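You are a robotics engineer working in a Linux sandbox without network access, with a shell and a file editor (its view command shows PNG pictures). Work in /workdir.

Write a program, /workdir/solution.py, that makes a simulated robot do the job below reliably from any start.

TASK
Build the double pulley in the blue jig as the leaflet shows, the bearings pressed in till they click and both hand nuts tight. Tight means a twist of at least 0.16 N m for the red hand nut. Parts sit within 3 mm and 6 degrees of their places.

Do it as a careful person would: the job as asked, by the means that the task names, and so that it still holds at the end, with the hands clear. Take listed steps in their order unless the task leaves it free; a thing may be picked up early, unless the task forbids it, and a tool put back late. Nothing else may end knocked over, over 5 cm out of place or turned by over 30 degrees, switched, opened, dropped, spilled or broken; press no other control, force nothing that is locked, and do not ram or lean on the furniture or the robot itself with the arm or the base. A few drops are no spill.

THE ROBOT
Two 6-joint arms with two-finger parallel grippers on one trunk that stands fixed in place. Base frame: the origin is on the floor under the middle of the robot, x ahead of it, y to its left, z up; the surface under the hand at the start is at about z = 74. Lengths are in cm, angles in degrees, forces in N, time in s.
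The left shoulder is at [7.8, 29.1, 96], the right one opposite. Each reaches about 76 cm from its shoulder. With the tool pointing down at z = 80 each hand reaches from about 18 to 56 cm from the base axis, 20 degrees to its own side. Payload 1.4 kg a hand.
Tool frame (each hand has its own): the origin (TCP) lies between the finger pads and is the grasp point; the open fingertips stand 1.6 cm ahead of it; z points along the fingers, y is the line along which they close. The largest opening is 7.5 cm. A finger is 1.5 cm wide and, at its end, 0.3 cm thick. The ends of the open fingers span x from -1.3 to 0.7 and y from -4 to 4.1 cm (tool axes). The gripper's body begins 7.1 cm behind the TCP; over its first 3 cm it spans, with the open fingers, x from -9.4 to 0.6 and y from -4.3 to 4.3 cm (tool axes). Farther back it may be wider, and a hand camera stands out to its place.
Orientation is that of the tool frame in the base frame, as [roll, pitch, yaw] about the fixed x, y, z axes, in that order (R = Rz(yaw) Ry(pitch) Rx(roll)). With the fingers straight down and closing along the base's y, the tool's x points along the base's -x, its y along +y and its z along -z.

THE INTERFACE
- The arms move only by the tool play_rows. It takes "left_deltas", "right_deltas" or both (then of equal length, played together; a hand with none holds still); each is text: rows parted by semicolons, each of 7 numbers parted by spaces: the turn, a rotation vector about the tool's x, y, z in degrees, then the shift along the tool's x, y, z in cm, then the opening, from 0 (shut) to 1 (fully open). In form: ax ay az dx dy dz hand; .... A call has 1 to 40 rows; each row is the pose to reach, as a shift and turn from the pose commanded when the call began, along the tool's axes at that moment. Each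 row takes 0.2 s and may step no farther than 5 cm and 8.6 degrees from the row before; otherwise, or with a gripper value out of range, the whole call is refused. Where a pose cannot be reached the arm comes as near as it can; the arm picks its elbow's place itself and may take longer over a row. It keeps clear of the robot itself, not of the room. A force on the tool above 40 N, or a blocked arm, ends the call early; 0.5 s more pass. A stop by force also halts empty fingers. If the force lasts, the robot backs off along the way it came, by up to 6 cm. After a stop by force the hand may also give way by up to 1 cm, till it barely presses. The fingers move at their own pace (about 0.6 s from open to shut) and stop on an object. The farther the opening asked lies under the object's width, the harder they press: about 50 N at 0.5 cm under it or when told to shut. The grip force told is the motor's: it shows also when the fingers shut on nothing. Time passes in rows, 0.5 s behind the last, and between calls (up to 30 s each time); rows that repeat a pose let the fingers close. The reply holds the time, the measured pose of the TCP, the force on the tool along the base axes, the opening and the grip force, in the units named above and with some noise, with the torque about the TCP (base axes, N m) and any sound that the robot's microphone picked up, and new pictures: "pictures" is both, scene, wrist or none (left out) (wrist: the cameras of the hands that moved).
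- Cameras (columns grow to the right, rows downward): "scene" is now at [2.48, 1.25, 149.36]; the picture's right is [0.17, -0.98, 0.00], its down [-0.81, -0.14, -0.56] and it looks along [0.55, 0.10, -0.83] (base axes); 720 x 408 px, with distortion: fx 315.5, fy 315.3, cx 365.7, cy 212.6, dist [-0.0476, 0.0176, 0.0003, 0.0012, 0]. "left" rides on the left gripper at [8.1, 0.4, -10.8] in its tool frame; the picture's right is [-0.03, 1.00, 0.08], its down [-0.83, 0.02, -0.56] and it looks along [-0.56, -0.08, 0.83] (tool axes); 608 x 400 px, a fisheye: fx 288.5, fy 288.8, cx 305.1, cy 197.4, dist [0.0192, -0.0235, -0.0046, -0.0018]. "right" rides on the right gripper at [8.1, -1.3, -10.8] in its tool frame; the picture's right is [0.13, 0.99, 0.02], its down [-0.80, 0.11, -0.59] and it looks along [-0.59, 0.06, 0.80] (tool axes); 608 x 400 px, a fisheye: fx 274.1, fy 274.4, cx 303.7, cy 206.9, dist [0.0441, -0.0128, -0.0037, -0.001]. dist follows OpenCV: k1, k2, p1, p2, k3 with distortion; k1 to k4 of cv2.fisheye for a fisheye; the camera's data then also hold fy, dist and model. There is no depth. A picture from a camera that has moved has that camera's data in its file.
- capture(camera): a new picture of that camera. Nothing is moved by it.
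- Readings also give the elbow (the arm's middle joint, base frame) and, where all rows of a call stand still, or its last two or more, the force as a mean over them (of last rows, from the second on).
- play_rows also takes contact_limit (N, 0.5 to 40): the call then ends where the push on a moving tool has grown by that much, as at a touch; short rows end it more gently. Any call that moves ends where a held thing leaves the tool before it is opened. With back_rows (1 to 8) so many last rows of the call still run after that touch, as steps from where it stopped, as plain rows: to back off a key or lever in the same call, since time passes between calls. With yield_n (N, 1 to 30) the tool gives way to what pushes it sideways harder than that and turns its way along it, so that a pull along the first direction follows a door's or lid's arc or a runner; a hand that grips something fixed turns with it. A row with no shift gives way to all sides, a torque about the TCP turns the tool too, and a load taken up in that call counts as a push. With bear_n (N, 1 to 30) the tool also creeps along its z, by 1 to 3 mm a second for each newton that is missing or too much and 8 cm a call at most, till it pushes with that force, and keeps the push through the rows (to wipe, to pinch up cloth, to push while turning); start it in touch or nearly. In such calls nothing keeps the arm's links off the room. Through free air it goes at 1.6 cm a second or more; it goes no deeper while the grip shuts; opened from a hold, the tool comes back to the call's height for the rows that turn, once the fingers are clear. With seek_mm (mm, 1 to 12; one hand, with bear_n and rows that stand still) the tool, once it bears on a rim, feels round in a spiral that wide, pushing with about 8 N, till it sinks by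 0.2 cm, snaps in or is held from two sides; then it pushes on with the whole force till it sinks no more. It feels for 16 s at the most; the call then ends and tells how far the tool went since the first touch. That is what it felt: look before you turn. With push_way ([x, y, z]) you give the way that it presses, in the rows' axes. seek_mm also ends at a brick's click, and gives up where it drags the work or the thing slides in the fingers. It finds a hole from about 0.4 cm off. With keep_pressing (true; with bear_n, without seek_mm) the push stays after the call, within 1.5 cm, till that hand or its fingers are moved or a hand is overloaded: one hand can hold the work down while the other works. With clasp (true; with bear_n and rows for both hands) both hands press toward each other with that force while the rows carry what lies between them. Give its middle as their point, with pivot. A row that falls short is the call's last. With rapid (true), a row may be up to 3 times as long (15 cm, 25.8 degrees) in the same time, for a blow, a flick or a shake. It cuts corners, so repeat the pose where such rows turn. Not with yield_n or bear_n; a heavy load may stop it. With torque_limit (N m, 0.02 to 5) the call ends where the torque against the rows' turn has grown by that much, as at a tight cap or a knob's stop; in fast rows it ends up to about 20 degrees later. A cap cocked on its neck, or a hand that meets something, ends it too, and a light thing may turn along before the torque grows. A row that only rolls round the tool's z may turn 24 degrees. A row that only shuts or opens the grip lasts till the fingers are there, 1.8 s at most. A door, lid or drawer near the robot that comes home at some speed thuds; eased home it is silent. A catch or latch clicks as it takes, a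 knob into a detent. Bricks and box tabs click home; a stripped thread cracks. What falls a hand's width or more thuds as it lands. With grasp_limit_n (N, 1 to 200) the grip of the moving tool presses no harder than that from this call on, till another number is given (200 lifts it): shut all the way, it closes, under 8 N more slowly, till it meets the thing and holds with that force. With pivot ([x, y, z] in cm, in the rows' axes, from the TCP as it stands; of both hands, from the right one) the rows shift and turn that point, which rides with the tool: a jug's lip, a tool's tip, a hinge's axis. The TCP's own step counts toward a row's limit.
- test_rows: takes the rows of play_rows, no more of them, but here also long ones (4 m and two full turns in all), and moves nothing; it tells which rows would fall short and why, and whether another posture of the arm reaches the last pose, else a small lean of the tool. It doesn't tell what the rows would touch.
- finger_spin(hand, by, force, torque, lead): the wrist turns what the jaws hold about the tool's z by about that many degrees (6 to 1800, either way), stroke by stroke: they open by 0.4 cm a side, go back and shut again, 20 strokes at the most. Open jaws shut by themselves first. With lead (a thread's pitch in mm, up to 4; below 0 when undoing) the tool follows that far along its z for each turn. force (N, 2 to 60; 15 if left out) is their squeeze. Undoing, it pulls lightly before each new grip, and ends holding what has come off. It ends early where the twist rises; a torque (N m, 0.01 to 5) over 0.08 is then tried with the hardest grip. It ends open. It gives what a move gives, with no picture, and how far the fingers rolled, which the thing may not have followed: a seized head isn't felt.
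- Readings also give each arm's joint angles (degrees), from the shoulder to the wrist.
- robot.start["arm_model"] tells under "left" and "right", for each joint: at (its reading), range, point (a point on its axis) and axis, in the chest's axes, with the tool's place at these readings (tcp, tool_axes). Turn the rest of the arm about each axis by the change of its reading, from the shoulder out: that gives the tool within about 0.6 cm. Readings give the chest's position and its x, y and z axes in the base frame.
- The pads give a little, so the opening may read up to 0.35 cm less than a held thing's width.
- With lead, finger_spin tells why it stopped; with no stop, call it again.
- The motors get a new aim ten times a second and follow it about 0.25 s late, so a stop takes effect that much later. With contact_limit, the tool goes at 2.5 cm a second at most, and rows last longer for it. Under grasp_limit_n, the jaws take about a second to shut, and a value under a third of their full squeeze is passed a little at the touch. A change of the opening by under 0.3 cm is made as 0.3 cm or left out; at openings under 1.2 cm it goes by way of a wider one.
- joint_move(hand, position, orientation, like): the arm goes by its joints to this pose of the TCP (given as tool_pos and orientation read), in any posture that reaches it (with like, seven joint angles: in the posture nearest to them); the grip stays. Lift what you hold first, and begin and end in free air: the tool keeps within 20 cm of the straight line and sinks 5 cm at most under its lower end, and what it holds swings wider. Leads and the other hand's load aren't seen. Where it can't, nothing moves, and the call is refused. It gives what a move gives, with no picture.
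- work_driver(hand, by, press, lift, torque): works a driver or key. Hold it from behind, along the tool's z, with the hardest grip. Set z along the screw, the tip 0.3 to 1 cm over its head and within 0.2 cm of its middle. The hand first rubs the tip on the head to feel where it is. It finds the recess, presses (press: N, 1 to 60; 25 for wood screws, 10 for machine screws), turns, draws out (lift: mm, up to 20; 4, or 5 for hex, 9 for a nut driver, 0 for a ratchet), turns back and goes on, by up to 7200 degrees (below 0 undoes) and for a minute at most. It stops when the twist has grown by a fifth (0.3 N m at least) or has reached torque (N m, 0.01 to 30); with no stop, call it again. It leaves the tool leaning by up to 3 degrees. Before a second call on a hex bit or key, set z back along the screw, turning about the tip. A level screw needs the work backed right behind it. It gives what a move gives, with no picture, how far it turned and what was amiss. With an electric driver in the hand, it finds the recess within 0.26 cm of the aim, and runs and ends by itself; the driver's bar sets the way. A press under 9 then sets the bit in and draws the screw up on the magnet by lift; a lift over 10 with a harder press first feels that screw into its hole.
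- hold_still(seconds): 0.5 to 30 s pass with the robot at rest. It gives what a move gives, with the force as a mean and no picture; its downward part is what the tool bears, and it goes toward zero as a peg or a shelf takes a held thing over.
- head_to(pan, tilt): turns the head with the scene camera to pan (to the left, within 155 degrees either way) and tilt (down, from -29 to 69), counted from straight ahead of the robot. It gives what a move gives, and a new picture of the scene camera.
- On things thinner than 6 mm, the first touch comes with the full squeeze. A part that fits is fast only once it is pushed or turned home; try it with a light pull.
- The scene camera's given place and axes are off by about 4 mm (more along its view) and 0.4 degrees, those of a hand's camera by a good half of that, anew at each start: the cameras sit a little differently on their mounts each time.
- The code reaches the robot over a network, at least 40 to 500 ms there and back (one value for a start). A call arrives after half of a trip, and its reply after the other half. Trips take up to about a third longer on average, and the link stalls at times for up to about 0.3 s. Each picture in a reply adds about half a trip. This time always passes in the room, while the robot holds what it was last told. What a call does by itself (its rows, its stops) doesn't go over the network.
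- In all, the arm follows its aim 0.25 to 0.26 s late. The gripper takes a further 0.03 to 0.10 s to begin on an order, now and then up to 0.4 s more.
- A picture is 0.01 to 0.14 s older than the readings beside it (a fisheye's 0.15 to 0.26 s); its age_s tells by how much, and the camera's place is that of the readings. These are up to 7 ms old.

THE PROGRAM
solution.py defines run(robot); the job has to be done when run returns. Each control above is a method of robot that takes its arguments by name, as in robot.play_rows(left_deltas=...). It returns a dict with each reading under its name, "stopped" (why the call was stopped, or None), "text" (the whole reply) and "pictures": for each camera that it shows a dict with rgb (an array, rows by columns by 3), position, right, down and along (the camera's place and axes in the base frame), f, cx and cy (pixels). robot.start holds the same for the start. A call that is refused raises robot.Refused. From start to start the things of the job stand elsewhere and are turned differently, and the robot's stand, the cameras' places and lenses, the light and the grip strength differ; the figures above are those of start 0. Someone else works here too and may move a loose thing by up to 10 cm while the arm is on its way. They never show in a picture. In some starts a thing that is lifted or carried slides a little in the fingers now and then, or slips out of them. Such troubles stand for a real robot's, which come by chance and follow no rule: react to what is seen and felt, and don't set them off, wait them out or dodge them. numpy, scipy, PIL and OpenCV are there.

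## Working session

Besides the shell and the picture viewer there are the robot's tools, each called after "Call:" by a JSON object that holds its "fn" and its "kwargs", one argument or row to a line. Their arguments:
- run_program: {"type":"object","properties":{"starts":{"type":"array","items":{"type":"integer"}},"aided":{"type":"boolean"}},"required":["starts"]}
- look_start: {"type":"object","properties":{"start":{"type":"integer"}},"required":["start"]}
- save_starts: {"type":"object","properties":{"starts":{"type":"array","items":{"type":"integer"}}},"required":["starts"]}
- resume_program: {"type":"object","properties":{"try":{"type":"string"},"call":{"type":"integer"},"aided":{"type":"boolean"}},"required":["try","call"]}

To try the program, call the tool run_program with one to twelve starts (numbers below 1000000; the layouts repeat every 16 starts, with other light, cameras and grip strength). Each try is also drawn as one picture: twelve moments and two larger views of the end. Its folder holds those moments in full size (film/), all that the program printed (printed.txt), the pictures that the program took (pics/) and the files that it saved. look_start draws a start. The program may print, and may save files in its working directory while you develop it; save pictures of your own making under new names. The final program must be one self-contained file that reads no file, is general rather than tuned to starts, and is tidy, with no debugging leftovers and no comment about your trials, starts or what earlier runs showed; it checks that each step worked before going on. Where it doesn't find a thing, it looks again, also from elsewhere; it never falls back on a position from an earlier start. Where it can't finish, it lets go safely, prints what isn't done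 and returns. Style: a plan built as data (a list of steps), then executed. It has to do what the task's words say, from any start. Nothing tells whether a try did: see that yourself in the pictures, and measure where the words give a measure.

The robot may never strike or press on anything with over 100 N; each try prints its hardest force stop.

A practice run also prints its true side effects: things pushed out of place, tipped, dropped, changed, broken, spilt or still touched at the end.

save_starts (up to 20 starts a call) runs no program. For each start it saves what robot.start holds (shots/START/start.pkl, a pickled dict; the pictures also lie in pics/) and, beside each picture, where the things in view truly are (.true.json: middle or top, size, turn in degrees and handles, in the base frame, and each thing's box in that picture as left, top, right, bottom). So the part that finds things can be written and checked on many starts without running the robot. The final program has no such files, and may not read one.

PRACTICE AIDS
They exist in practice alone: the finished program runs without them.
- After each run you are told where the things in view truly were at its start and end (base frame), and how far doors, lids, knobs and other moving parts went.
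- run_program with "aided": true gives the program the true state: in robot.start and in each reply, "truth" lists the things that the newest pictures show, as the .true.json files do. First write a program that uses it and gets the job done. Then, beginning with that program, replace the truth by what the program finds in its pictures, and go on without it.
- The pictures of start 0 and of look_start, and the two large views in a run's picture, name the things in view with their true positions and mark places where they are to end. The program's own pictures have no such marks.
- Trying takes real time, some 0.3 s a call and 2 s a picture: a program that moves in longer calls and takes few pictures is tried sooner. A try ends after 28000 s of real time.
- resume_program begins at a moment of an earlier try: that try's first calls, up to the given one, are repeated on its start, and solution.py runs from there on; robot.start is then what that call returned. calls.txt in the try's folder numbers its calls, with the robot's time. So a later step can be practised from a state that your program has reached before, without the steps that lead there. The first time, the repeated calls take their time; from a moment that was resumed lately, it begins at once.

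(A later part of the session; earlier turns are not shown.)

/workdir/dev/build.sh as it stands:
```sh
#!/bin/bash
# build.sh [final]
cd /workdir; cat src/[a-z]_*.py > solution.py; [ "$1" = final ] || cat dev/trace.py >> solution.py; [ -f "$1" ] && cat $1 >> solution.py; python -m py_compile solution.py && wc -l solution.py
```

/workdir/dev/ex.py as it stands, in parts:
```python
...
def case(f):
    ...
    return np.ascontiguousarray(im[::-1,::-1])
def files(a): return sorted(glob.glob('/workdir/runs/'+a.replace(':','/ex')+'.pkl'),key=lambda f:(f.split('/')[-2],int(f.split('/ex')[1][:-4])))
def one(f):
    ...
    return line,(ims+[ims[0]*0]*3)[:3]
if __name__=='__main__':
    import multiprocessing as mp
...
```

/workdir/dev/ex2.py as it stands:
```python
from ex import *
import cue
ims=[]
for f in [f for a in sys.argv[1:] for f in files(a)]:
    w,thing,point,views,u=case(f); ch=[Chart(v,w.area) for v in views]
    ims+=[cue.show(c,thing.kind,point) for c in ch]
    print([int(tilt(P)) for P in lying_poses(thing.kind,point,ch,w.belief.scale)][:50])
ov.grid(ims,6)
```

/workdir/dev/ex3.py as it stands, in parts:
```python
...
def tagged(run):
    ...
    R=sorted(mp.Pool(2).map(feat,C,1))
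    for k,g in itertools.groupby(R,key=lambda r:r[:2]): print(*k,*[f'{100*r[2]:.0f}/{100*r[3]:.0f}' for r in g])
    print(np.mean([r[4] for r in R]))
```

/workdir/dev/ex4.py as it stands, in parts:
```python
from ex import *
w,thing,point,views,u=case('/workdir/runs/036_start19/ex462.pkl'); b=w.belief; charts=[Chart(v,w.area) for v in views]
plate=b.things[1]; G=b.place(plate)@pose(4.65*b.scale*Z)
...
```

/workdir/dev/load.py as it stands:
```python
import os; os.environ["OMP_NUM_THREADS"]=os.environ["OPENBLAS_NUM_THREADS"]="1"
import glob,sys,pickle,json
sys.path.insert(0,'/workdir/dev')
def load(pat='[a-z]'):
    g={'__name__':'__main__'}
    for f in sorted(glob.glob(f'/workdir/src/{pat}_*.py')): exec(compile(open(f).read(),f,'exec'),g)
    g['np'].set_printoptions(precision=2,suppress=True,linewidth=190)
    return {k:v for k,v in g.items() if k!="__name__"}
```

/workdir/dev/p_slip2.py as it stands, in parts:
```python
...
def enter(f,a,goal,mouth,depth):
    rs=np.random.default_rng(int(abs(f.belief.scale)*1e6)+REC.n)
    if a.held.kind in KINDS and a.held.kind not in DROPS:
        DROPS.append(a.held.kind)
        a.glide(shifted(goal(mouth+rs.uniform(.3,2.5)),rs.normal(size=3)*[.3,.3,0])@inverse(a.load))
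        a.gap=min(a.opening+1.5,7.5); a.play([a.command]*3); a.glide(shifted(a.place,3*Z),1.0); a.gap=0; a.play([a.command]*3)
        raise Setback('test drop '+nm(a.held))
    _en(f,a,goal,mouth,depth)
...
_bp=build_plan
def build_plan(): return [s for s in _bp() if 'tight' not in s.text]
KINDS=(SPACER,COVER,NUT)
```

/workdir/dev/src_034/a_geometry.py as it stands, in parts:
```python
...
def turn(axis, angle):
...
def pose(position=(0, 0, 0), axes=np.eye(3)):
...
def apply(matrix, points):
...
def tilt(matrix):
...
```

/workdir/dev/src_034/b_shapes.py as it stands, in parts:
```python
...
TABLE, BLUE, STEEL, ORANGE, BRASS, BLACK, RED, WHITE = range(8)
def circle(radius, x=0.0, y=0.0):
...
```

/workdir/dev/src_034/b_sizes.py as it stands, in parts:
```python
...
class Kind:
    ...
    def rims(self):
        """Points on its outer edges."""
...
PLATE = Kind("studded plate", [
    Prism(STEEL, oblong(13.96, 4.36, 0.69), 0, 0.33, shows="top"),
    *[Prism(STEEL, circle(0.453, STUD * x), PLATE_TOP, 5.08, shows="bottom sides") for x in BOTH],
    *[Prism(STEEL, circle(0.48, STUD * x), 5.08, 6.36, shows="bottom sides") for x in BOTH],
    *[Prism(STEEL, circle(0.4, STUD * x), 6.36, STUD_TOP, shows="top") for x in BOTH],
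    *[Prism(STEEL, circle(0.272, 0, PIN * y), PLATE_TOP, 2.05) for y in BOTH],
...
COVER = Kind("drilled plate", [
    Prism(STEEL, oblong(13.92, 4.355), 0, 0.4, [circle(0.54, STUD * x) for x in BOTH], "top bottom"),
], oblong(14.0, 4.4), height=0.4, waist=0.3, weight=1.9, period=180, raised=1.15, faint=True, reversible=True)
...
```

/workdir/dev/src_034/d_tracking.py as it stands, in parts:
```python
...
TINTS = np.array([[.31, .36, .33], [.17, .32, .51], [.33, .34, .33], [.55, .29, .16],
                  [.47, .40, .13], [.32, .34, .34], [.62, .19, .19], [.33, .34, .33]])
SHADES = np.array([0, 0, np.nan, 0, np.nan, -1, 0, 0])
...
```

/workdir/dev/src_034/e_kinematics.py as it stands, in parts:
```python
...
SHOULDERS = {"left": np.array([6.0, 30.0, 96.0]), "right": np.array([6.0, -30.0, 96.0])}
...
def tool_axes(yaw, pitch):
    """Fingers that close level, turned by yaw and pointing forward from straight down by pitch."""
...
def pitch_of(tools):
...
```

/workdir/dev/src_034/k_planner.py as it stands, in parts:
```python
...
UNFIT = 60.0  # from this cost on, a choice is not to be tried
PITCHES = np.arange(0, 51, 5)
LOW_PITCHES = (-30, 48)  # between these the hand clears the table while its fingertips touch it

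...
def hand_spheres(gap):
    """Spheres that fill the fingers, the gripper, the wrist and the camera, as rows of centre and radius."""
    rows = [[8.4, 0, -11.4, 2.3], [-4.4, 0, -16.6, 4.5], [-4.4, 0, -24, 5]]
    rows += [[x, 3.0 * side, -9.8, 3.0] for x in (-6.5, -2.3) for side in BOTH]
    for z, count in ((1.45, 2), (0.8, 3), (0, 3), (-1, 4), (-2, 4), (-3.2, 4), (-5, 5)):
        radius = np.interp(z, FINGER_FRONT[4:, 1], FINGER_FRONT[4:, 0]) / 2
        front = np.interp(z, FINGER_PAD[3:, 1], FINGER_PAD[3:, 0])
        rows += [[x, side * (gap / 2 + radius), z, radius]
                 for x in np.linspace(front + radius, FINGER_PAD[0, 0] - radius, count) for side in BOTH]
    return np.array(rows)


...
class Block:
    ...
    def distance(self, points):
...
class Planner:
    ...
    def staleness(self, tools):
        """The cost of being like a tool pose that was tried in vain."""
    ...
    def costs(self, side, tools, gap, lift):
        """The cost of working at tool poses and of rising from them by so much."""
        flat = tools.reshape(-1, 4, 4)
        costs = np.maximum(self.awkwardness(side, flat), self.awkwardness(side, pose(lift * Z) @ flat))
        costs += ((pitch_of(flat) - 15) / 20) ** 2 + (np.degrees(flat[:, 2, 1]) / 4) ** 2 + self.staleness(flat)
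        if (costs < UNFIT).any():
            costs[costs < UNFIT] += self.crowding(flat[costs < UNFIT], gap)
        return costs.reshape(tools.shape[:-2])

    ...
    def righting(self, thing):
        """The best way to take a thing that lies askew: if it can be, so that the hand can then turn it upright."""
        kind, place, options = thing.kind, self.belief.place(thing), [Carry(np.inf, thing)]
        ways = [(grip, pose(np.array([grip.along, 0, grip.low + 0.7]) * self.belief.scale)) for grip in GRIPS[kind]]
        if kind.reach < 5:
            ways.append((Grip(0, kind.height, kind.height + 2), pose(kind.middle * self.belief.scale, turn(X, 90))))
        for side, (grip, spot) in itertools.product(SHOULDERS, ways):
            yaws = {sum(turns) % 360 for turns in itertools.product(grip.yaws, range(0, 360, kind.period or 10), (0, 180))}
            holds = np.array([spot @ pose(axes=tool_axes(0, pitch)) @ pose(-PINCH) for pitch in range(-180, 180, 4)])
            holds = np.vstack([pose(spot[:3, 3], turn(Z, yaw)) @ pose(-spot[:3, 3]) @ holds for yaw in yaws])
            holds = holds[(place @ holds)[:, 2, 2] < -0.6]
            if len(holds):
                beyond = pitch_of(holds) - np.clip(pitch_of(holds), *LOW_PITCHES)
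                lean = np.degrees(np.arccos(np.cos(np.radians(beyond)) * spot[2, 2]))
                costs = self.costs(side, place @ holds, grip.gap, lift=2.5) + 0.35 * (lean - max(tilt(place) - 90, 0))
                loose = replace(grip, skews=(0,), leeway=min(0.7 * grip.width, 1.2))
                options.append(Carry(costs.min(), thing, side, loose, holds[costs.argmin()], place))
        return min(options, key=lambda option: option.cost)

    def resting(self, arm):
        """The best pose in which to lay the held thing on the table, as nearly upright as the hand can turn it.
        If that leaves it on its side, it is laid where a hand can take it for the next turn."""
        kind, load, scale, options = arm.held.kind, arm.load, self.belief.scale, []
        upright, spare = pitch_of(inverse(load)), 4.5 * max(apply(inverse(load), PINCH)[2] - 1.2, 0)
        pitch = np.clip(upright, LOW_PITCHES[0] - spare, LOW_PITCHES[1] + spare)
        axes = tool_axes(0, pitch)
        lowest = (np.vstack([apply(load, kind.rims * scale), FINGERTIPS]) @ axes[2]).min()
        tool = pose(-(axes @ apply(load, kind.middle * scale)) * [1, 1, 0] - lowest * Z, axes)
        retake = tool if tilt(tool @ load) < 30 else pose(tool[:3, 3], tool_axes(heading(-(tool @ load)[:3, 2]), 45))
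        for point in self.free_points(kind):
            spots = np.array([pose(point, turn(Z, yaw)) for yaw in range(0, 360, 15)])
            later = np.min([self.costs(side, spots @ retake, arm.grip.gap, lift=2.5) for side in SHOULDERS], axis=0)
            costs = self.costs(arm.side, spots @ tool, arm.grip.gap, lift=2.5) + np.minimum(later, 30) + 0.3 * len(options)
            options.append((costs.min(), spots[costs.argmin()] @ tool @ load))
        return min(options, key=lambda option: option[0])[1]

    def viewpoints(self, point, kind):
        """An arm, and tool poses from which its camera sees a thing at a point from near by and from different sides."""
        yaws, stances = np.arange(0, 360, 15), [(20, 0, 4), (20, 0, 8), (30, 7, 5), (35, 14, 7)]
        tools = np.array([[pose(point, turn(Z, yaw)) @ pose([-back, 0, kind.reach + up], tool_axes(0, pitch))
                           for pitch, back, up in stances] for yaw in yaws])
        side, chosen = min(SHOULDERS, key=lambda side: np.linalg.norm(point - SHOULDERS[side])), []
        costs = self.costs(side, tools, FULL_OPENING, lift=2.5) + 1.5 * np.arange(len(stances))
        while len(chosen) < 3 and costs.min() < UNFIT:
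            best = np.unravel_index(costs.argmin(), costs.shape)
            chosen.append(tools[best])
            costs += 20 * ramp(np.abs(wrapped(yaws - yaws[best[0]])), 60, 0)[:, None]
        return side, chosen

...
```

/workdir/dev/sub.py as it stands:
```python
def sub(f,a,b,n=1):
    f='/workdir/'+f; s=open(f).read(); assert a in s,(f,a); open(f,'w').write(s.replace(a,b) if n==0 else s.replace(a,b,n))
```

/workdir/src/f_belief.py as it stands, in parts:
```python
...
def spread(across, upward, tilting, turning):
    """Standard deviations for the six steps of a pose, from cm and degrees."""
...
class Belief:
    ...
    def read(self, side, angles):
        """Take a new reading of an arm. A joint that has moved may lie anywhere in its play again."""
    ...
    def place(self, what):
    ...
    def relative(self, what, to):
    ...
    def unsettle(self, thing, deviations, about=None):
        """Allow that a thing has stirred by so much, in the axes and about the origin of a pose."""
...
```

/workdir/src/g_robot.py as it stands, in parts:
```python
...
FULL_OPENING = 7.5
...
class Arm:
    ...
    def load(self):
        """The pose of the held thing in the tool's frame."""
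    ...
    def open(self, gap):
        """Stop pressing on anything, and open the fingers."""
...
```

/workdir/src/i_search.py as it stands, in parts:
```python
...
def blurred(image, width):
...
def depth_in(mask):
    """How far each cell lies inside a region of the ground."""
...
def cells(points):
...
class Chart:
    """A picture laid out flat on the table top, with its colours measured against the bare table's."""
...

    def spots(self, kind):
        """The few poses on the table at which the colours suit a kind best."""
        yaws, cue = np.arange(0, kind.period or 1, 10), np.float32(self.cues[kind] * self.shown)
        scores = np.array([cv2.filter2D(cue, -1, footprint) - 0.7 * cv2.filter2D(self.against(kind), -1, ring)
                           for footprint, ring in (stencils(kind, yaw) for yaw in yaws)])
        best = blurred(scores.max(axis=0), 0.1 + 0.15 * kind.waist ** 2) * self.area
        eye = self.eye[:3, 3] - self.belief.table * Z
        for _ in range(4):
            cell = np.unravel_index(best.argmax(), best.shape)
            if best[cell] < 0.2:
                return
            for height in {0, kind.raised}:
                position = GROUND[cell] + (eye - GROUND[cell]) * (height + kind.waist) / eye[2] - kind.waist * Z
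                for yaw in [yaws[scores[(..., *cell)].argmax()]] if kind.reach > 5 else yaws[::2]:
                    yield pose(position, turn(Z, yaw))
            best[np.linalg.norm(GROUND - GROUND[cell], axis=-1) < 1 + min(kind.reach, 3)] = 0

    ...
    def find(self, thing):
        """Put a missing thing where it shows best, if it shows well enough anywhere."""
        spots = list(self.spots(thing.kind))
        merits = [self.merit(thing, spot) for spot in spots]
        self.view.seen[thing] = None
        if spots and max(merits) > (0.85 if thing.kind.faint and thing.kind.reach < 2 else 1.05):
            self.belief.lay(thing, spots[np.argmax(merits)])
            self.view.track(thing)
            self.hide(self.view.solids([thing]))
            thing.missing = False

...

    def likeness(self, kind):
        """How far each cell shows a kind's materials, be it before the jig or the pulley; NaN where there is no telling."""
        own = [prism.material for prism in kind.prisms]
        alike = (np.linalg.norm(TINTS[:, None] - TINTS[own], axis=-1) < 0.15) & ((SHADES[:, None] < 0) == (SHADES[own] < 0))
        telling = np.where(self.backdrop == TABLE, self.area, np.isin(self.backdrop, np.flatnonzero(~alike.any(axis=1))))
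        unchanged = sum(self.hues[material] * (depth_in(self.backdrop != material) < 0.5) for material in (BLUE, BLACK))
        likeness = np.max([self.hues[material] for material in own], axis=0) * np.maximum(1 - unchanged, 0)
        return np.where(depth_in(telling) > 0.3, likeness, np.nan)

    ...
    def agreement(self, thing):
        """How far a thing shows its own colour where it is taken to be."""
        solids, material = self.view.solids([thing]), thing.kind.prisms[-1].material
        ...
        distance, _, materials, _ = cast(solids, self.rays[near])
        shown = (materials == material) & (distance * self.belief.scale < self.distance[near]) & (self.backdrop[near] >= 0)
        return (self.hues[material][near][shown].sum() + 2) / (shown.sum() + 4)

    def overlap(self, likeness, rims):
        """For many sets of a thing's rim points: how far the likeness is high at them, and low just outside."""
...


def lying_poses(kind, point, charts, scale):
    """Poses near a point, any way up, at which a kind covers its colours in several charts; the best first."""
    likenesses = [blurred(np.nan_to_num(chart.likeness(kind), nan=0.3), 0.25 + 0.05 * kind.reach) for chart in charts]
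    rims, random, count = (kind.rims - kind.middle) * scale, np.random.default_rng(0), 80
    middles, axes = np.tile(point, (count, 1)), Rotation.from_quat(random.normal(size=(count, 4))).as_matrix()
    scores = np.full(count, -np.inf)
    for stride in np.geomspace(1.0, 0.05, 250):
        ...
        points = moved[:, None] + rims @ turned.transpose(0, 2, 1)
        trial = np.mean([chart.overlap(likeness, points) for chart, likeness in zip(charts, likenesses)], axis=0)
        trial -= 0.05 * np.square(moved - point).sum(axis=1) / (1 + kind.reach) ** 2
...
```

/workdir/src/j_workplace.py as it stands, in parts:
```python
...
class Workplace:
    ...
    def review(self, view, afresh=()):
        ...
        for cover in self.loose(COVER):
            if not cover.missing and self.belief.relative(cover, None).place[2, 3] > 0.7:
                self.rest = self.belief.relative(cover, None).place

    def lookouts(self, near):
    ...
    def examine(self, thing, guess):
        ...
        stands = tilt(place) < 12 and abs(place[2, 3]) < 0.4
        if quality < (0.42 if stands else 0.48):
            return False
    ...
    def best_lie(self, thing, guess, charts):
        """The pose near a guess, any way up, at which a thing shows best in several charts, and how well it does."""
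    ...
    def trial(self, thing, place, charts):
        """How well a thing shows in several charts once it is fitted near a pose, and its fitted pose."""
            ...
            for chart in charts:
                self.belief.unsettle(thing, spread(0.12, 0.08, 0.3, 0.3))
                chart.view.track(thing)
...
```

```bash
cd /workdir/dev && python3 - <<'EOF'
from sub import sub
I='src/i_search.py'
s=open('/workdir/'+I).read()
a=s.index('    def overlap(self'); b=s.index('def lying_poses')
open('/workdir/'+I,'w').write(s[:a]+'''    def overlap(self, likeness, rims, margin):
        """For many sets of a thing's rim points: how far the likeness is high at them, and low a margin outside."""
        eye, ways = self.eye[:3, 3], circle(1.0)[::2]
        flat = (eye + (rims - eye) * (eye[2] - self.belief.table) / np.maximum(eye[2] - rims[..., 2:], 1))[..., :2]
        in_front = np.linalg.norm(rims - eye, axis=-1) < self.distance[cells(flat)] + 0.3
        inside = np.where(in_front, np.minimum(likeness[cells(flat)], 0.7), 0.25).mean(axis=1)
        corners = np.take_along_axis(flat, (flat @ ways.T).argmax(axis=1)[..., None], axis=1) + margin * ways
        sides = np.roll(corners, -1, axis=1) - corners
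        outside = np.mean([likeness[cells(corners + share * sides)] for share in (0.15, 0.5, 0.85)], axis=0)
        return inside - np.average(outside, axis=1, weights=np.linalg.norm(sides, axis=-1))


'''+s[b:])
sub(I,'''    likenesses = [blurred(np.nan_to_num(chart.likeness(kind), nan=0.3), 0.25 + 0.05 * kind.reach) for chart in charts]
''','''    margin = 0.25 + 0.05 * kind.reach
    likenesses = [blurred(np.nan_to_num(chart.likeness(kind), nan=0.3), margin) for chart in charts]
''')
sub(I,"chart.overlap(likeness, points)","chart.overlap(likeness, points, margin)")
EOF
python3 ex4.py | tr -d "'," | tail -3; python3 ex.py 036_start19:{453,462,482,524} 035_start20:601 036_start20:432 036_start22:450 035_start17:766 035_start22:593 035_start25:702 
```

```text
453 [74/8.3 84/7.8 43/0.7 69/4.8 70/9.0 82/7.3 72/8.3 59/6.9 59/8.0 80/6.3 82/6.0 63/3.5 78/4.8 73/1.9 72/7.6 65/6.3 57/2.3 70/3.7 66/6.5 84/7.7 60/1.9 60/6.1 79/1.9 59/1.9]
462 [35/7.2 80/8.0 75/8.0 89/7.7 80/6.9 79/6.8 89/7.4 32/8.7 65/9.6 61/5.2 70/6.9 34/2.3 77/9.3 41/5.5 77/1.7 35/0.6 38/3.7 71/3.0 72/2.4 56/2.4 67/6.5 61/2.2 61/2.0 82/7.6]
482 [88/4.9 76/5.9 42/2.5 70/5.7 80/8.3 77/7.3 83/4.4 54/3.4 63/2.4 58/7.1 20/8.1 47/5.8 82/3.3 80/3.2 81/4.5 60/2.4 78/1.5 70/2.5 48/1.6 83/2.3 50/3.5 74/6.3 89/2.9 40/5.0]
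036_19:453 drilled q0.74 t43 TRUE t43 d0.4 p1.0 15s
036_19:462 drilled q0.75 t43 TRUE t43 d0.5 p1.0 15s
036_19:482 drilled q0.30 t74 TRUE t90 d2.5 p2.2 15s
036_19:524 drilled q0.28 t10 TRUE t90 d7.6 p2.6 16s
035_20:601 drilled q0.65 t1 TRUE t0 d0.9 p0.9 15s
036_20:432 drilled q0.63 t1 TRUE t0 d0.8 p1.4 14s
036_22:450 drilled q0.67 t0 TRUE t180 d0.9 p1.3 15s
035_17:766 drilled q0.65 t1 TRUE t0 d0.5 p0.5 15s
035_22:593 drilled q0.65 t1 TRUE t0 d0.8 p0.7 15s
035_25:702 drilled q0.68 t1 TRUE t0 d0.7 p0.7 16s
```

```bash
cd /workdir/dev && python3 ex2.py 036_start19:462 036_start19:482 036_start22:450 035_start20:601 >/dev/null
```

```text
(no output)
```

View /workdir/dev/v0.png

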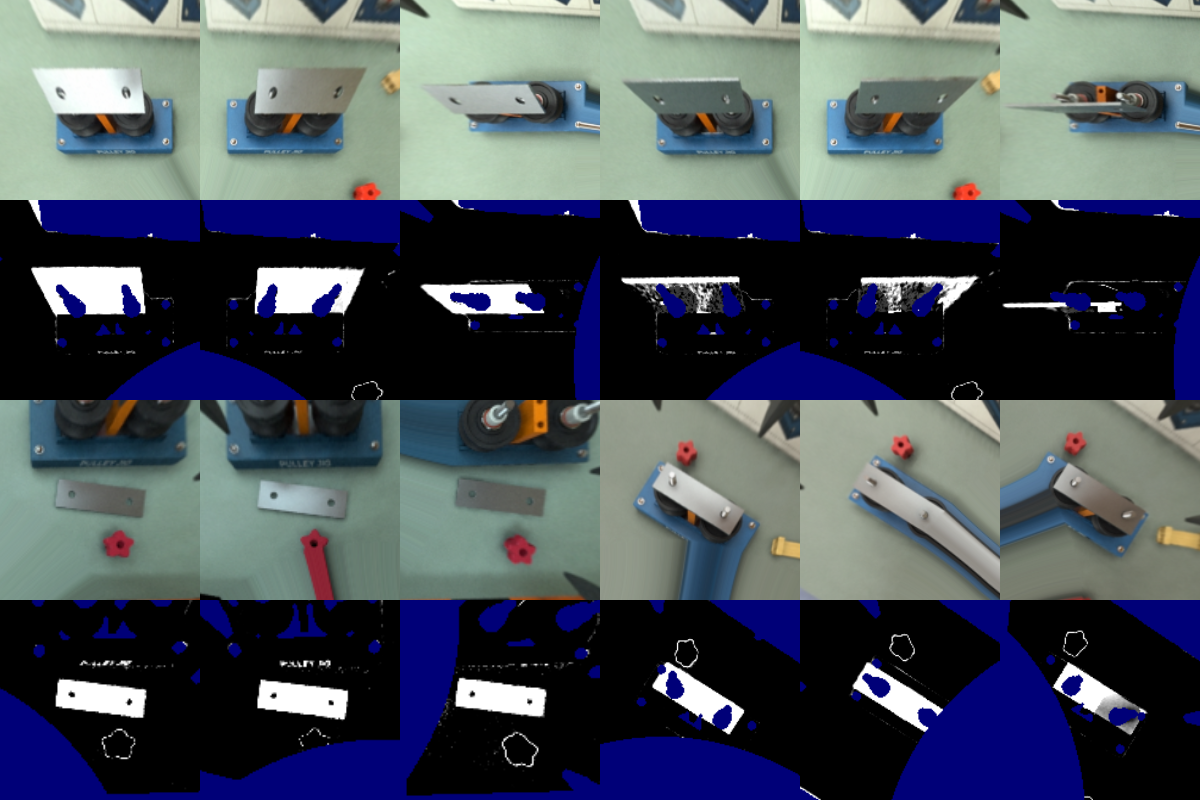

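```bash
cd /workdir/dev && python3 - <<'EOF'
from sub import sub
I='src/i_search.py'
s=open('/workdir/'+I).read()
a=s.index('    def overlap(self'); b=s.index('def lying_poses')
open('/workdir/'+I,'w').write(s[:a]+'''    def overlap(self, likeness, rims, margin):
        """For many sets of a thing's rim points: how far the likeness is high within them, and low a margin outside."""
        eye, ways = self.eye[:3, 3], circle(1.0)[::2]

        def flat(points):
            return (eye + (points - eye) * (eye[2] - self.belief.table) / np.maximum(eye[2] - points[..., 2:], 1))[..., :2]

        def along(corners):
            return np.array([corners + share * (np.roll(corners, -1, axis=1) - corners) for share in (0.15, 0.5, 0.85)])

        hull = np.take_along_axis(rims, (flat(rims) @ ways.T).argmax(axis=1)[..., None], axis=1)
        within, outside = along(0.75 * hull + 0.25 * hull.mean(axis=1, keepdims=True)), along(flat(hull) + margin * ways)
        inner = cells(flat(within))
        in_front = np.linalg.norm(within - eye, axis=-1) < self.distance[inner] + 0.3
        steps = np.where(in_front, np.minimum(likeness[inner], 0.8), 0.25) - likeness[cells(outside)]
        return np.average(steps.mean(axis=0), axis=1, weights=np.linalg.norm(outside[2] - outside[0], axis=-1))


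'''+s[b:])
EOF
python3 ex4.py | tr -d "'," | tail -3; python3 ex.py 036_start19:{453,462,482,524} 035_start20:601 036_start20:432 036_start22:450 035_start17:766 
```

```text
453 [39/1.1 40/1.0 37/0.8 38/0.9 39/0.9 38/1.2 41/1.2 33/1.8 27/1.2 36/1.2 38/1.6 33/1.5 41/1.4 37/0.9 39/1.7 30/1.3 43/1.6 48/1.5 51/1.8 41/0.6 38/1.1 54/2.2 43/2.2 49/2.5]
462 [40/0.9 44/1.0 36/1.1 40/1.0 37/1.2 37/1.3 31/1.2 42/1.4 38/0.7 32/1.5 29/1.7 31/1.4 36/1.5 37/1.8 34/2.0 51/1.9 45/1.7 37/2.1 34/1.3 47/2.3 42/1.5 36/1.6 38/1.4 44/1.4]
482 [73/0.4 78/0.6 88/2.6 45/2.0 42/0.6 17/0.8 25/2.3 89/3.0 89/3.0 74/3.1 87/2.8 75/3.0 67/3.0 75/2.3 56/4.4 43/2.7 76/1.6 31/2.9 76/1.5 24/0.9 51/4.4 46/4.9 59/2.5 25/1.8]
036_19:453 drilled q0.74 t43 TRUE t43 d0.4 p1.0 17s
036_19:462 drilled q0.75 t43 TRUE t43 d0.5 p1.0 17s
036_19:482 drilled q0.71 t90 TRUE t90 d0.5 p2.2 19s
036_19:524 drilled q0.73 t90 TRUE t90 d0.5 p2.6 18s
035_20:601 drilled q0.65 t1 TRUE t0 d0.9 p0.9 16s
036_20:432 drilled q0.63 t1 TRUE t0 d0.8 p1.4 17s
036_22:450 drilled q0.67 t0 TRUE t180 d0.9 p1.3 13s
035_17:766 drilled q0.65 t1 TRUE t0 d0.5 p0.5 18s
```

```bash
cd /workdir/dev && cat > ex5.py <<'EOF'
from ex import *
from ex3 import tagged
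def feat(c):
    f,k,mode,q0=c; w,thing,point,views,u=case(f); q,P=w.best_lie(thing,pose(point-thing.kind.middle),[Chart(v,w.area) for v in views])
    d=9 if u is None else np.linalg.norm(apply(P,thing.kind.middle)-u['centre']); t=tilt(P)
    e=0 if u is None else min(abs(t-u['tilt']),abs(t-180+u['tilt']) if thing.kind.reversible else 999)
    return k,('P' if u is not None and np.linalg.norm(point-u['centre'])<1.5+thing.kind.reach else 'A'),round(q,2),round(q0,2),d,e,f.split('runs/')[1][:-4].replace('/ex',':')
if __name__=='__main__':
    import multiprocessing as mp,itertools
    C=[c for d in sorted(glob.glob('/workdir/runs/'+sys.argv[1])) for c in tagged(d.split('/')[-1]) if c[3]>0.3 and ('035' not in d or c[1] in 'spac bear bush')]
    R=sorted(mp.Pool(2).map(feat,C,1))
    for k,g in itertools.groupby(R,key=lambda r:r[:2]): print(*k,*[f'{100*r[2]:.0f}'+(f'({r[6]} was {r[3]} d{r[4]:.1f} e{r[5]:.0f})' if r[1]=='P' and (r[2]<r[3]-.07 or r[5]>15) else '') for r in g])
EOF
(python3 ex5.py '03[3456]*' > /tmp/ex5.txt 2>&1 &) ; sleep 2; python3 - <<'EOF'
from sub import sub
W='src/j_workplace.py'; L='src/l_skills.py'; I='src/i_search.py'; G='src/g_robot.py'; B='src/f_belief.py'; P='src/k_planner.py'
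sub(W,'''            if not cover.missing and self.belief.relative(cover, None).place[2, 3] > 0.7:
                self.rest = self.belief.relative(cover, None).place
''','''            place = None if cover.missing else self.belief.relative(cover, None).place
            if place is not None and cover is not self.handled and abs(place[2, 3] - COVER.raised) < 0.45:
                self.rest = place
''')
sub(I,'''    def spots(self, kind):
        """The few poses on the table at which the colours suit a kind best."""
''','''    def spots(self, kind, heights):
        """The few upright poses, at given heights over the table, at which the colours suit a kind best."""
''')
sub(I,"for height in {0, kind.raised}:","for height in heights:")
sub(I,'''        spots = list(self.spots(thing.kind))
''','''        heights = {0, thing.kind.raised}
        if thing.local is not None:
            heights = [min(heights, key=lambda height: abs(height - self.belief.relative(thing, None).place[2, 3]))]
        spots = list(self.spots(thing.kind, heights))
''')
sub(P,'''        costs += ((pitch_of(flat) - 15) / 20) ** 2 + (np.degrees(flat[:, 2, 1]) / 4) ** 2 + self.staleness(flat)
''','''        rolled = np.degrees(np.abs(flat[:, 2, 1])) / 4
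        costs += ((pitch_of(flat) - 15) / 20) ** 2 + np.minimum(rolled ** 2, 20 + rolled) + self.staleness(flat)
''')
sub(P,"        if kind.reach < 5:\n","        if kind is not PLATE:\n")
sub(P,'''        pitch = np.clip(upright, LOW_PITCHES[0] - spare, LOW_PITCHES[1] + spare)
        axes = tool_axes(0, pitch)
''','''        axes = tool_axes(0, np.clip(upright, LOW_PITCHES[0] - spare, LOW_PITCHES[1] + spare))
        if kind.height < kind.reach and abs(load[1, 2]) > 0.7:
            # A flat thing that is held by its faces is leaned so far that it tips on to its foot.
            leanings = [turn(X, roll) @ tool_axes(0, pitch_of(arm.place)) for roll in (-35, 35)]
            axes = min(leanings, key=lambda axes: tilt(pose(axes=axes) @ load))
''')
sub(P,'''        costs = self.costs(side, tools, FULL_OPENING, lift=2.5) + 1.5 * np.arange(len(stances))
''','''        sight_lines = np.linspace(point, tools[..., :3, :3] @ CAMERA + tools[..., :3, 3], 20)[1 + int(kind.reach):]
        hidden = np.min([block.distance(sight_lines) for block in self.blocks], axis=(0, 1)) < -0.2
        costs = self.costs(side, tools, FULL_OPENING, lift=2.5) + 1.5 * np.arange(len(stances)) + 25 * hidden
''')
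sub(P,"rows = [[8.4, 0, -11.4, 2.3],","rows = [[*CAMERA, 2.3],")
sub(P,"PITCHES = np.arange(0, 51, 5)\n","CAMERA = np.array([8.4, 0, -11.4])\nPITCHES = np.arange(0, 51, 5)\n")
EOF
python3 - <<'EOF'
import pickle,numpy as np
np.set_printoptions(precision=1,suppress=True)
for run,n in (('036_start25',565),('034_start25',955)):
    L=[l for l in pickle.load(open(f'/workdir/runs/{run}/log.pkl','rb'))[0] if isinstance(l[2],dict)]
    for l in L[n-3:n]:
        if 'left_tool_pos' in l[2]: print(l[0],l[2]['left_tool_pos'],l[2]['left_orientation'],l[2]['left_joint angles'])
EOF
cat ../src/e_kinematics.py | sed -n 5,16p
```

```text
play_rows [24.97, 34.57, 86.9] [176.2, 18.4, -103.6] [-9.4, -11.8, 0.0, 139.9, 48.1, 108.4, 67.0]
play_rows [22.8, 33.46, 87.26] [177.5, 4.4, -151.3] [-12.3, -11.2, 0.0, 139.2, 48.5, 93.6, 16.4]
play_rows [25.34, 32.37, 86.8] [176.1, 18.8, -103.7] [-2.7, -10.8, 0.0, 139.4, 49.8, 109.2, 74.0]
play_rows [22.44, 31.45, 87.3] [176.9, 1.7, -158.2] [-5.8, -9.8, 0.0, 138.4, 50.7, 93.4, 16.0]
SHOULDERS = {"left": np.array([6.0, 30.0, 96.0]), "right": np.array([6.0, -30.0, 96.0])}
JOINT_AXES = np.array([Z, Y, Y, Y, X, Z])
LINKS = np.array([[2, 0, 0], [0, 0, 26.4], [-6, 0, 24.5], [0, 0, 7.4], [0, 0, 0], [4.4, 0, 16.63]])
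JOINT_RANGES = np.array([[-140, 140], [-88, 118], [14, 170], [-88, 88], [-88, 88], [-118, 118]])
FINGERS_DOWN = np.diag([-1.0, 1.0, -1.0])


def tool_axes(yaw, pitch):
    """Fingers that close level, turned by yaw and pointing forward from straight down by pitch."""
    return turn(Z, yaw) @ turn(Y, -pitch) @ FINGERS_DOWN
```

```bash
cd /workdir/dev && python3 - <<'EOF'
from sub import sub
P='src/k_planner.py'
sub(P,'''        side, chosen = min(SHOULDERS, key=lambda side: np.linalg.norm(point - SHOULDERS[side])), []
''','''        radii = {side: np.linalg.norm((point - shoulder)[:2]) for side, shoulder in SHOULDERS.items()}
        side, chosen = min((side for side in radii if radii[side] > 22), key=radii.get), []
''')
EOF
sleep 560; cat /tmp/ex5.txt
```

```text
(no output)
```

```bash
for i in $(seq 57); do pgrep -f ex5.py >/dev/null || break; sleep 10; done; cat /tmp/ex5.txt
```

```text
bear A 2 28 63
bear P 54 57 58 58 59 60 62 64 65 66 67 68 71
bush P 50 54 55 57 58 59 59 59 60 60 61 63 65 68 69 70
dril A 15 15 15 15 16 22
dril P 57 62 63 65 66 67 67 68 69 70 71 71 72 72 72 73 74 75 75 75 75 75 75
guar P 72 73 76 80 81 83 86
hand P 38(036_start25:700 was 0.47 d0.7 e3) 41 42 52 53 64 65 65 66 67 67 67 69 69 69 71 71 71 72 72
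spac A 12 13 13 13 13 15 16 20 21 22 24 26 27 27 27 29 29 31 32 32 32 32 33 34 36 36 37 37 39 40 42 46 53 73 76
spac P 42 54 56 60 62 62 62 62 64 64 67 68 69 69 71 74 74 74 76 78 79
stud A 27
stud P 57(036_start20:46 was 0.72 d2.0 e156) 67 68 71 71
whee A 71
whee P 56 72 74 76 76 78 79
```

```bash
cd /workdir/dev && python3 - <<'EOF'
from sub import sub
I='src/i_search.py'
sub(I,'''    rims, random, count = (kind.rims - kind.middle) * scale, np.random.default_rng(0), 80
''','''    bulk = kind.rims[kind.rims[:, 2] < 3 * kind.waist]
    rims, random, count = (bulk - kind.middle) * scale, np.random.default_rng(0), 80
''')
sub('dev/ex5.py',"if r[1]=='P' and (r[2]<r[3]-.07 or r[5]>15) else","if (r[2]<r[3]-.07 or r[5]>15 or r[2]<.45 if r[1]=='P' else r[2]>.41) else")
sub('dev/ex5.py',"('035' not in d or c[1] in 'spac bear bush')","c[1] in sys.argv[2] and c[3]>float(sys.argv[3])")
EOF
timeout 560 python3 ex5.py '03[3456]*' stud,hand 0.36
```

```text
hand P 38(036_start25:700 was 0.47 d0.7 e3) 41(036_start25:795 was 0.47 d0.7 e4) 42(036_start25:845 was 0.48 d0.7 e2) 52 53 61 64 64 65 65 66 66 66 66 66 67 67 67 69 69 69 69 69 71 71 71 72 72
stud A 33
stud P 66 67 68 69 69 70 71 71 71 72 72
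```

```bash
cd /workdir/dev && cat > ex4.py <<'EOF'
from ex import *
for a in ('036_start25/ex700','036_start25/ex845','036_start22/ex513'):
    w,thing,point,views,u=case(f'/workdir/runs/{a}.pkl'); b=w.belief; charts=[Chart(v,w.area) for v in views]
    q,P=w.best_lie(thing,pose(point-thing.kind.middle),charts)
    for yaw in (0,12,24,36,48,60):
        q,Q=w.trial(thing,P@pose(axes=turn(Z,yaw)),charts); print(a[-9:],yaw,f'{q:.2f} t{tilt(Q):.0f} sunk {b.table-apply(Q,thing.kind.rims*b.scale)[:,2].min():.2f}',*[f'{v.seen[thing].quality:.2f}/{v.seen[thing].surprise:.1f}/{v.seen[thing].count}' for v in views if v.seen[thing]])
        if a[-3:]!='700': break
EOF
python3 ex4.py; (python3 ex5.py '03[346]*' spac,bear,whee 0.38 > /tmp/ex5.txt; cat /tmp/ex5.txt | grep " A ")
```

```text
t25/ex700 0 0.38 t56 sunk -0.31 0.56/1.4/229 0.41/4.4/183 0.41/6.4/219
t25/ex700 12 0.33 t55 sunk -0.84 0.54/2.7/223 0.54/7.8/200 0.55/7.5/226
t25/ex700 24 0.34 t56 sunk -0.50 0.53/2.1/218 0.44/5.8/199 0.29/5.3/225
t25/ex700 36 0.37 t54 sunk -0.63 0.51/2.2/188 0.38/3.3/198 0.37/5.1/220
t25/ex700 48 0.31 t53 sunk -0.83 0.53/3.2/192 0.43/7.4/201 0.37/6.1/219
t25/ex700 60 0.34 t54 sunk -0.68 0.57/2.6/186 0.45/7.2/204 0.36/5.4/223
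t25/ex845 0 0.42 t59 sunk -0.22 0.58/0.4/234 0.48/3.1/132 0.49/6.6/239
t22/ex513 0 0.52 t54 sunk -0.01 0.64/0.3/200 0.46/7.4/159 0.76/0.9/172
bear A 63(033_start7:352 was 0.63 d9.0 e0)
spac A 15 21 31 32 40 73(036_start19:373 was 0.74 d9.0 e0) 76(036_start19:341 was 0.76 d0.4 e1)
whee A 71(033_start7:386 was 0.71 d9.0 e0)
```

```bash
cd /workdir/dev && python3 - <<'EOF'
from sub import sub
W='src/j_workplace.py'
sub(W,"self.belief.unsettle(thing, spread(0.12, 0.08, 0.3, 0.3))","self.belief.unsettle(thing, spread(0.16, 0.1, 3.5 / thing.kind.reach, 3.5 / thing.kind.reach))")
EOF
python3 ex4.py; python3 ex.py 036_start19:{462,482} 035_start17:{517,664,699} 035_start25:{280,603}
```

```text
t25/ex700 0 0.49 t52 sunk -0.19 0.57/3.0/224 0.59/6.1/201 0.57/2.9/221
t25/ex700 12 0.34 t57 sunk -0.93 0.51/3.3/187 0.48/6.0/180 0.38/6.5/229
t25/ex700 24 0.31 t57 sunk -0.72 0.51/2.5/188 0.46/6.4/165 0.23/5.4/220
t25/ex700 36 0.32 t58 sunk -0.85 0.54/3.4/196 0.46/6.5/163 0.28/5.9/211
t25/ex700 48 0.33 t58 sunk -0.83 0.57/2.8/187 0.46/6.2/167 0.28/6.0/208
t25/ex700 60 0.35 t57 sunk -0.88 0.60/3.0/218 0.45/6.1/168 0.27/6.0/211
t25/ex845 0 0.51 t53 sunk -0.20 0.57/0.8/234 0.47/2.2/136 0.58/4.1/240
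t22/ex513 0 0.60 t56 sunk -0.03 0.64/0.3/200 0.56/4.2/218 0.76/2.9/170
036_19:462 drilled q0.75 t43 TRUE t43 d0.5 p1.0 14s
036_19:482 drilled q0.72 t90 TRUE t90 d0.5 p2.2 15s
035_17:517 bearing q0.27 t25 none 7s
035_17:664 spacer q0.55 t25 none 6s
035_17:699 spacer q0.62 t3 TRUE t0 d0.4 p0.5 8s
035_25:280 bush q0.51 t2 TRUE t0 d0.7 p0.7 12s
035_25:603 spacer q0.36 t18 none 7s
```

```bash
cd /workdir/dev && python3 - <<'EOF'
from sub import sub
I='src/i_search.py'; W='src/j_workplace.py'
sub(I,'''    def likeness(self, kind):
        """How far each cell shows a kind's materials, be it before the jig or the pulley; NaN where there is no telling."""
        own = [prism.material for prism in kind.prisms]
        alike = (np.linalg.norm(TINTS[:, None] - TINTS[own], axis=-1) < 0.15) & ((SHADES[:, None] < 0) == (SHADES[own] < 0))
        telling = np.where(self.backdrop == TABLE, self.area, np.isin(self.backdrop, np.flatnonzero(~alike.any(axis=1))))
''','''    def telling(self, own):
        """The cells in which nothing else is expected that looks like one of some materials."""
        alike = (np.linalg.norm(TINTS[:, None] - TINTS[own], axis=-1) < 0.15) & ((SHADES[:, None] < 0) == (SHADES[own] < 0))
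        return np.where(self.backdrop == TABLE, self.area, np.isin(self.backdrop, np.flatnonzero(~alike.any(axis=1))))

    def likeness(self, kind):
        """How far each cell shows a kind's materials, be it before the jig or the pulley; NaN where there is no telling."""
        own = [prism.material for prism in kind.prisms]
''')
sub(I,"depth_in(telling) > 0.3","depth_in(self.telling(own)) > 0.3")
sub(I,"& (self.backdrop[near] >= 0)","& self.telling([material])[near]")
sub(W,"if quality < (0.42 if stands else 0.48):","if quality < (0.4 if stands else 0.45):")
EOF
python3 ex.py 035_start17:{517,614,664,699,651} 035_start25:{280,603,653} 035_start20:{526,559} 035_start22:360 034_start16:653
```

```text
035_17:517 bearing q0.34 t24 none 7s
035_17:614 spacer q0.29 t53 none 7s
035_17:664 spacer q0.34 t25 none 6s
035_17:699 spacer q0.62 t3 TRUE t0 d0.4 p0.5 8s
035_17:651 spacer q0.64 t3 TRUE t0 d0.5 p0.5 7s
035_25:280 bush q0.51 t2 TRUE t0 d0.7 p0.7 12s
035_25:603 spacer q0.29 t24 none 7s
035_25:653 spacer q0.60 t3 TRUE t0 d0.6 p0.7 7s
035_20:526 spacer q0.28 t66 none 7s
035_20:559 spacer q0.62 t3 TRUE t0 d0.8 p0.9 10s
035_22:360 bearing q0.55 t6 TRUE t8 d0.9 p0.8 10s
034_16:653 spacer q0.64 t3 TRUE t0 d0.7 p3.4 8s
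```

```bash
cd /workdir/dev && sed -i 's/^KINDS=.*/KINDS=(PLATE,GUARD,BUSH,WHEEL,BEARING,COVER,COVER)/; s/if a.held.kind in KINDS and a.held.kind not in DROPS:/if KINDS.count(a.held.kind)>DROPS.count(a.held.kind):/' p_slip2.py && sed -i "s/if 'tight' not in s.text/if 'nut' not in s.text/" p_slip2.py && echo "TRIES=6" >> p_slip2.py && ./build.sh dev/p_slip2.py && cp -r ../src src_036
```

```text
2316 solution.py
```

Call:
{"fn": "run_program", "kwargs": {
  "starts": [19,18,21,23],
  "aided": true
}}

```text
start 19: the program ran to its end; ended at 1577 s after 710 calls; force stops 0; side effects: pb spacer1 on the floor; picture: runs/037_start19/film.png
truly, at the start (base frame, cm): studded side plate middle [65.0, -10.1, 77.8], turned -63.0 degrees; orange cable guard middle [36.4, 13.8, 76.7], turned -152.0 degrees; drilled side plate middle [64.2, -33.1, 76.0], turned 95.0 degrees; brass bush middle [50.3, 13.5, 75.7], turned 149.0 degrees; black pulley wheel middle [53.3, -27.6, 75.7], turned 138.0 degrees; white spacer middle [38.5, 0.4, 75.1], turned -28.0 degrees; brass bush middle [47.0, 8.6, 75.7], turned 109.0 degrees; black pulley wheel middle [49.2, -36.7, 75.7], turned 53.0 degrees; white spacer middle [35.8, -20.0, 75.1], turned -123.0 degrees; ball bearing middle [33.7, 23.0, 75.1], turned -160.0 degrees; red hand nut middle [46.5, 22.5, 75.8], turned -73.0 degrees; ball bearing middle [44.4, -8.5, 75.1], turned 109.0 degrees; red hand nut middle [39.4, -24.6, 75.8], turned 55.0 degrees
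truly, at the end (base frame, cm): studded side plate middle [52.7, -8.5, 79.8], turned -89.0 degrees; orange cable guard middle [52.6, -8.4, 79.0], turned 91.0 degrees; drilled side plate middle [64.2, -33.1, 76.0], turned 95.0 degrees; black pulley wheel middle [52.6, -13.0, 78.9], turned -159.0 degrees; white spacer middle [52.6, -13.0, 80.6], turned -59.0 degrees; black pulley wheel middle [52.6, -3.9, 78.9], turned 117.0 degrees; ball bearing middle [52.6, -3.9, 79.7], turned -175.0 degrees; red hand nut middle [46.5, 22.5, 75.8], turned -73.0 degrees; ball bearing middle [52.6, -13.0, 79.7], turned 121.0 degrees; red hand nut middle [39.4, -24.6, 75.8], turned 55.0 degrees; yellow weight plate middle [39.4, 72.8, 78.3], turned 1.0 degrees; slotted plate holder middle [39.3, 83.8, 75.9], turned -89.0 degrees
To lay the studded plate in the jig: test drop stud1.
To stand the guard on its pins: test drop guar2.
To put the first bush on: test drop bush4.
To put the first wheel on: test drop whee5.
To put the first bearing on: test drop bear11.
To put the second spacer on: no hand can get at the fallen spacer.
To put the second spacer on: no hand can get at the fallen spacer.
To put the second spacer on: the spacer does not show between the fingers.
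To put the second spacer on: no hand can get at the fallen spacer.
To put the second spacer on: no hand can get at the fallen spacer.
To put the second spacer on: the fingers do not get round the spacer.
Not done: put the second spacer on; lay the drilled plate on.

start 18: the program ran to its end; ended at 1724 s after 684 calls; force stops 0; side effects: none; picture: runs/037_start18/film.png
truly, at the start (base frame, cm): studded side plate middle [44.0, 27.6, 76.7], turned 93.0 degrees; orange cable guard middle [39.5, 16.6, 75.6], turned -167.0 degrees; drilled side plate middle [58.3, -20.5, 74.9], turned -59.0 degrees; brass bush middle [42.1, -29.9, 74.6], turned -147.0 degrees; black pulley wheel middle [38.6, 3.4, 74.6], turned -119.0 degrees; white spacer middle [33.3, -4.6, 74.0], turned -68.0 degrees; brass bush middle [33.7, -25.7, 74.6], turned 105.0 degrees; black pulley wheel middle [35.3, -39.1, 74.6], turned 70.0 degrees; white spacer middle [32.3, -0.3, 74.0], turned 154.0 degrees; ball bearing middle [60.7, 18.9, 74.0], turned -12.0 degrees; red hand nut middle [31.4, 17.8, 74.7], turned -14.0 degrees; ball bearing middle [58.1, -3.9, 74.0], turned 62.0 degrees; red hand nut middle [41.1, -8.9, 74.7], turned -11.0 degrees; plate rest middle [58.4, -20.2, 74.1], turned -76.0 degrees
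truly, at the end (base frame, cm): studded side plate middle [51.3, -0.3, 78.7], turned 86.0 degrees; orange cable guard middle [51.3, -0.2, 77.9], turned -93.0 degrees; drilled side plate middle [51.3, -0.2, 80.2], turned 87.0 degrees; black pulley wheel middle [51.6, 4.2, 77.8], turned -155.0 degrees; white spacer middle [51.6, 4.2, 79.5], turned -36.0 degrees; black pulley wheel middle [51.0, -4.8, 77.8], turned 131.0 degrees; ball bearing middle [51.6, 4.2, 78.6], turned -20.0 degrees; red hand nut middle [31.4, 17.8, 74.7], turned -14.0 degrees; red hand nut middle [41.1, -8.9, 74.7], turned -11.0 degrees; yellow weight plate middle [44.2, 81.9, 77.2], turned -4.0 degrees; red weight plate middle [44.5, 86.3, 79.1], turned -4.0 degrees
To lay the studded plate in the jig: test drop stud1.
To stand the guard on its pins: test drop guar2.
To put the first bush on: test drop bush4.
To put the first wheel on: test drop whee10.
To put the second wheel on: the wheel does not show between the fingers.
To put the first bearing on: test drop bear11.
To lay the drilled plate on: the drilled plate does not show between the fingers.
To lay the drilled plate on: test drop dril3.
To lay the drilled plate on: test drop dril3.
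To lay the drilled plate on: the fingers do not get round the drilled plate.
To lay the drilled plate on: the fingers do not get round the drilled plate.
The pulley is built.

start 21: the program ran to its end; ended at 1910 s after 762 calls; force stops 0; side effects: none; picture: runs/037_start21/film.png
truly, at the start (base frame, cm): studded side plate middle [59.7, 4.7, 78.0], turned -132.0 degrees; orange cable guard middle [61.9, -22.1, 76.9], turned 30.0 degrees; drilled side plate middle [50.6, -37.9, 76.3], turned 116.0 degrees; brass bush middle [39.0, -15.8, 76.0], turned 114.0 degrees; black pulley wheel middle [43.6, 20.1, 76.0], turned 150.0 degrees; white spacer middle [30.8, -50.0, 75.5], turned -123.0 degrees; brass bush middle [36.2, -0.8, 76.0], turned 19.0 degrees; black pulley wheel middle [31.3, -33.7, 76.0], turned -33.0 degrees; white spacer middle [28.2, -27.8, 75.5], turned 120.0 degrees; ball bearing middle [62.1, -6.2, 75.5], turned 67.0 degrees; red hand nut middle [30.0, -11.6, 76.1], turned 144.0 degrees; ball bearing middle [41.3, -34.9, 75.5], turned 87.0 degrees; red hand nut middle [47.6, -58.6, 76.1], turned 95.0 degrees; plate rest middle [50.9, -38.4, 75.6], turned -75.0 degrees
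truly, at the end (base frame, cm): studded side plate middle [51.3, -16.9, 79.9], turned -101.0 degrees; orange cable guard middle [51.4, -16.9, 79.2], turned -101.0 degrees; drilled side plate middle [50.6, -37.9, 76.3], turned 116.0 degrees; black pulley wheel middle [52.1, -12.7, 79.0], turned 133.0 degrees; white spacer middle [30.8, -50.0, 75.5], turned -123.0 degrees; brass bush middle [52.1, -12.7, 78.2], turned 44.0 degrees; black pulley wheel middle [50.5, -21.2, 79.0], turned 49.0 degrees; white spacer middle [28.2, -27.8, 75.5], turned 120.0 degrees; ball bearing middle [62.1, -6.2, 75.5], turned 67.0 degrees; red hand nut middle [30.0, -11.6, 76.1], turned 144.0 degrees; ball bearing middle [46.6, -11.9, 76.2], turned 54.0 degrees; red hand nut middle [47.6, -58.6, 76.1], turned 95.0 degrees; yellow weight plate middle [54.2, 65.4, 78.7], turned -11.0 degrees; red weight plate middle [55.0, 69.7, 80.5], turned -11.0 degrees; plate rest middle [50.9, -38.4, 75.6], turned -75.0 degrees; blue weight plate middle [55.8, 74.1, 79.5], turned -11.0 degrees
To lay the studded plate in the jig: test drop stud1.
To stand the guard on its pins: test drop guar2.
To stand the guard on its pins: a fallen part does not stand up.
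To put the first bush on: test drop bush4.
To put the first wheel on: test drop whee10.
To put the first bearing on: test drop bear6.
To put the first bearing on: the fingers do not get round the bearing.
To put the first bearing on: the fingers do not get round the bearing.
To put the first bearing on: the fingers do not get round the bearing.
To put the first bearing on: no hand can get at the fallen bearing.
To put the first bearing on: no hand can get at the fallen bearing.
Not done: put the first bearing on; put the second bearing on; press the first bearing in till it clicks; press the second bearing in till it clicks; put the first spacer on; put the second spacer on; lay the drilled plate on.

start 23: the program ran to its end; ended at 1521 s after 651 calls; force stops 0; side effects: none; picture: runs/037_start23/film.png
truly, at the start (base frame, cm): studded side plate middle [62.7, 10.7, 76.5], turned -59.0 degrees; orange cable guard middle [67.4, 22.2, 75.4], turned 66.0 degrees; drilled side plate middle [56.0, -21.6, 74.6], turned 129.0 degrees; brass bush middle [55.9, 25.9, 74.4], turned 56.0 degrees; black pulley wheel middle [43.3, 30.3, 74.4], turned -55.0 degrees; white spacer middle [51.3, 18.6, 73.8], turned -113.0 degrees; brass bush middle [57.3, -30.5, 74.4], turned 0.0 degrees; black pulley wheel middle [33.5, -8.4, 74.4], turned 180.0 degrees; white spacer middle [45.8, -1.3, 73.8], turned 109.0 degrees; ball bearing middle [38.5, -1.7, 73.8], turned 83.0 degrees; red hand nut middle [43.2, 8.5, 74.5], turned 124.0 degrees; ball bearing middle [63.6, 31.7, 73.8], turned 133.0 degrees; red hand nut middle [33.1, 11.2, 74.5], turned 51.0 degrees; yellow weight plate middle [30.7, 82.8, 77.0], turned 7.0 degrees; plate rest middle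 [56.4, -21.5, 73.9], turned -47.0 degrees; red weight plate middle [30.1, 87.1, 78.9], turned 7.0 degrees
truly, at the end (base frame, cm): studded side plate middle [52.9, 3.3, 78.4], turned -83.0 degrees; orange cable guard middle [53.0, 3.3, 77.7], turned 97.0 degrees; drilled side plate middle [52.9, 3.3, 79.9], turned -83.0 degrees; black pulley wheel middle [52.4, 7.7, 77.5], turned -106.0 degrees; black pulley wheel middle [53.5, -1.1, 77.5], turned -179.0 degrees; red hand nut middle [43.2, 8.5, 74.5], turned 124.0 degrees; red hand nut middle [33.1, 11.2, 74.5], turned 51.0 degrees; yellow weight plate middle [30.7, 82.8, 77.0], turned 7.0 degrees
To lay the studded plate in the jig: test drop stud1.
To stand the guard on its pins: test drop guar2.
To put the first bush on: test drop bush4.
To put the first wheel on: test drop whee5.
To put the first bearing on: test drop bear6.
To lay the drilled plate on: test drop dril3.
To lay the drilled plate on: the left arm was stopped: stopped in row 10 (left hand): the held thing left the tool; the commanded pose is now the measured one.
To lay the drilled plate on: test drop dril3.
The pulley is built.
```

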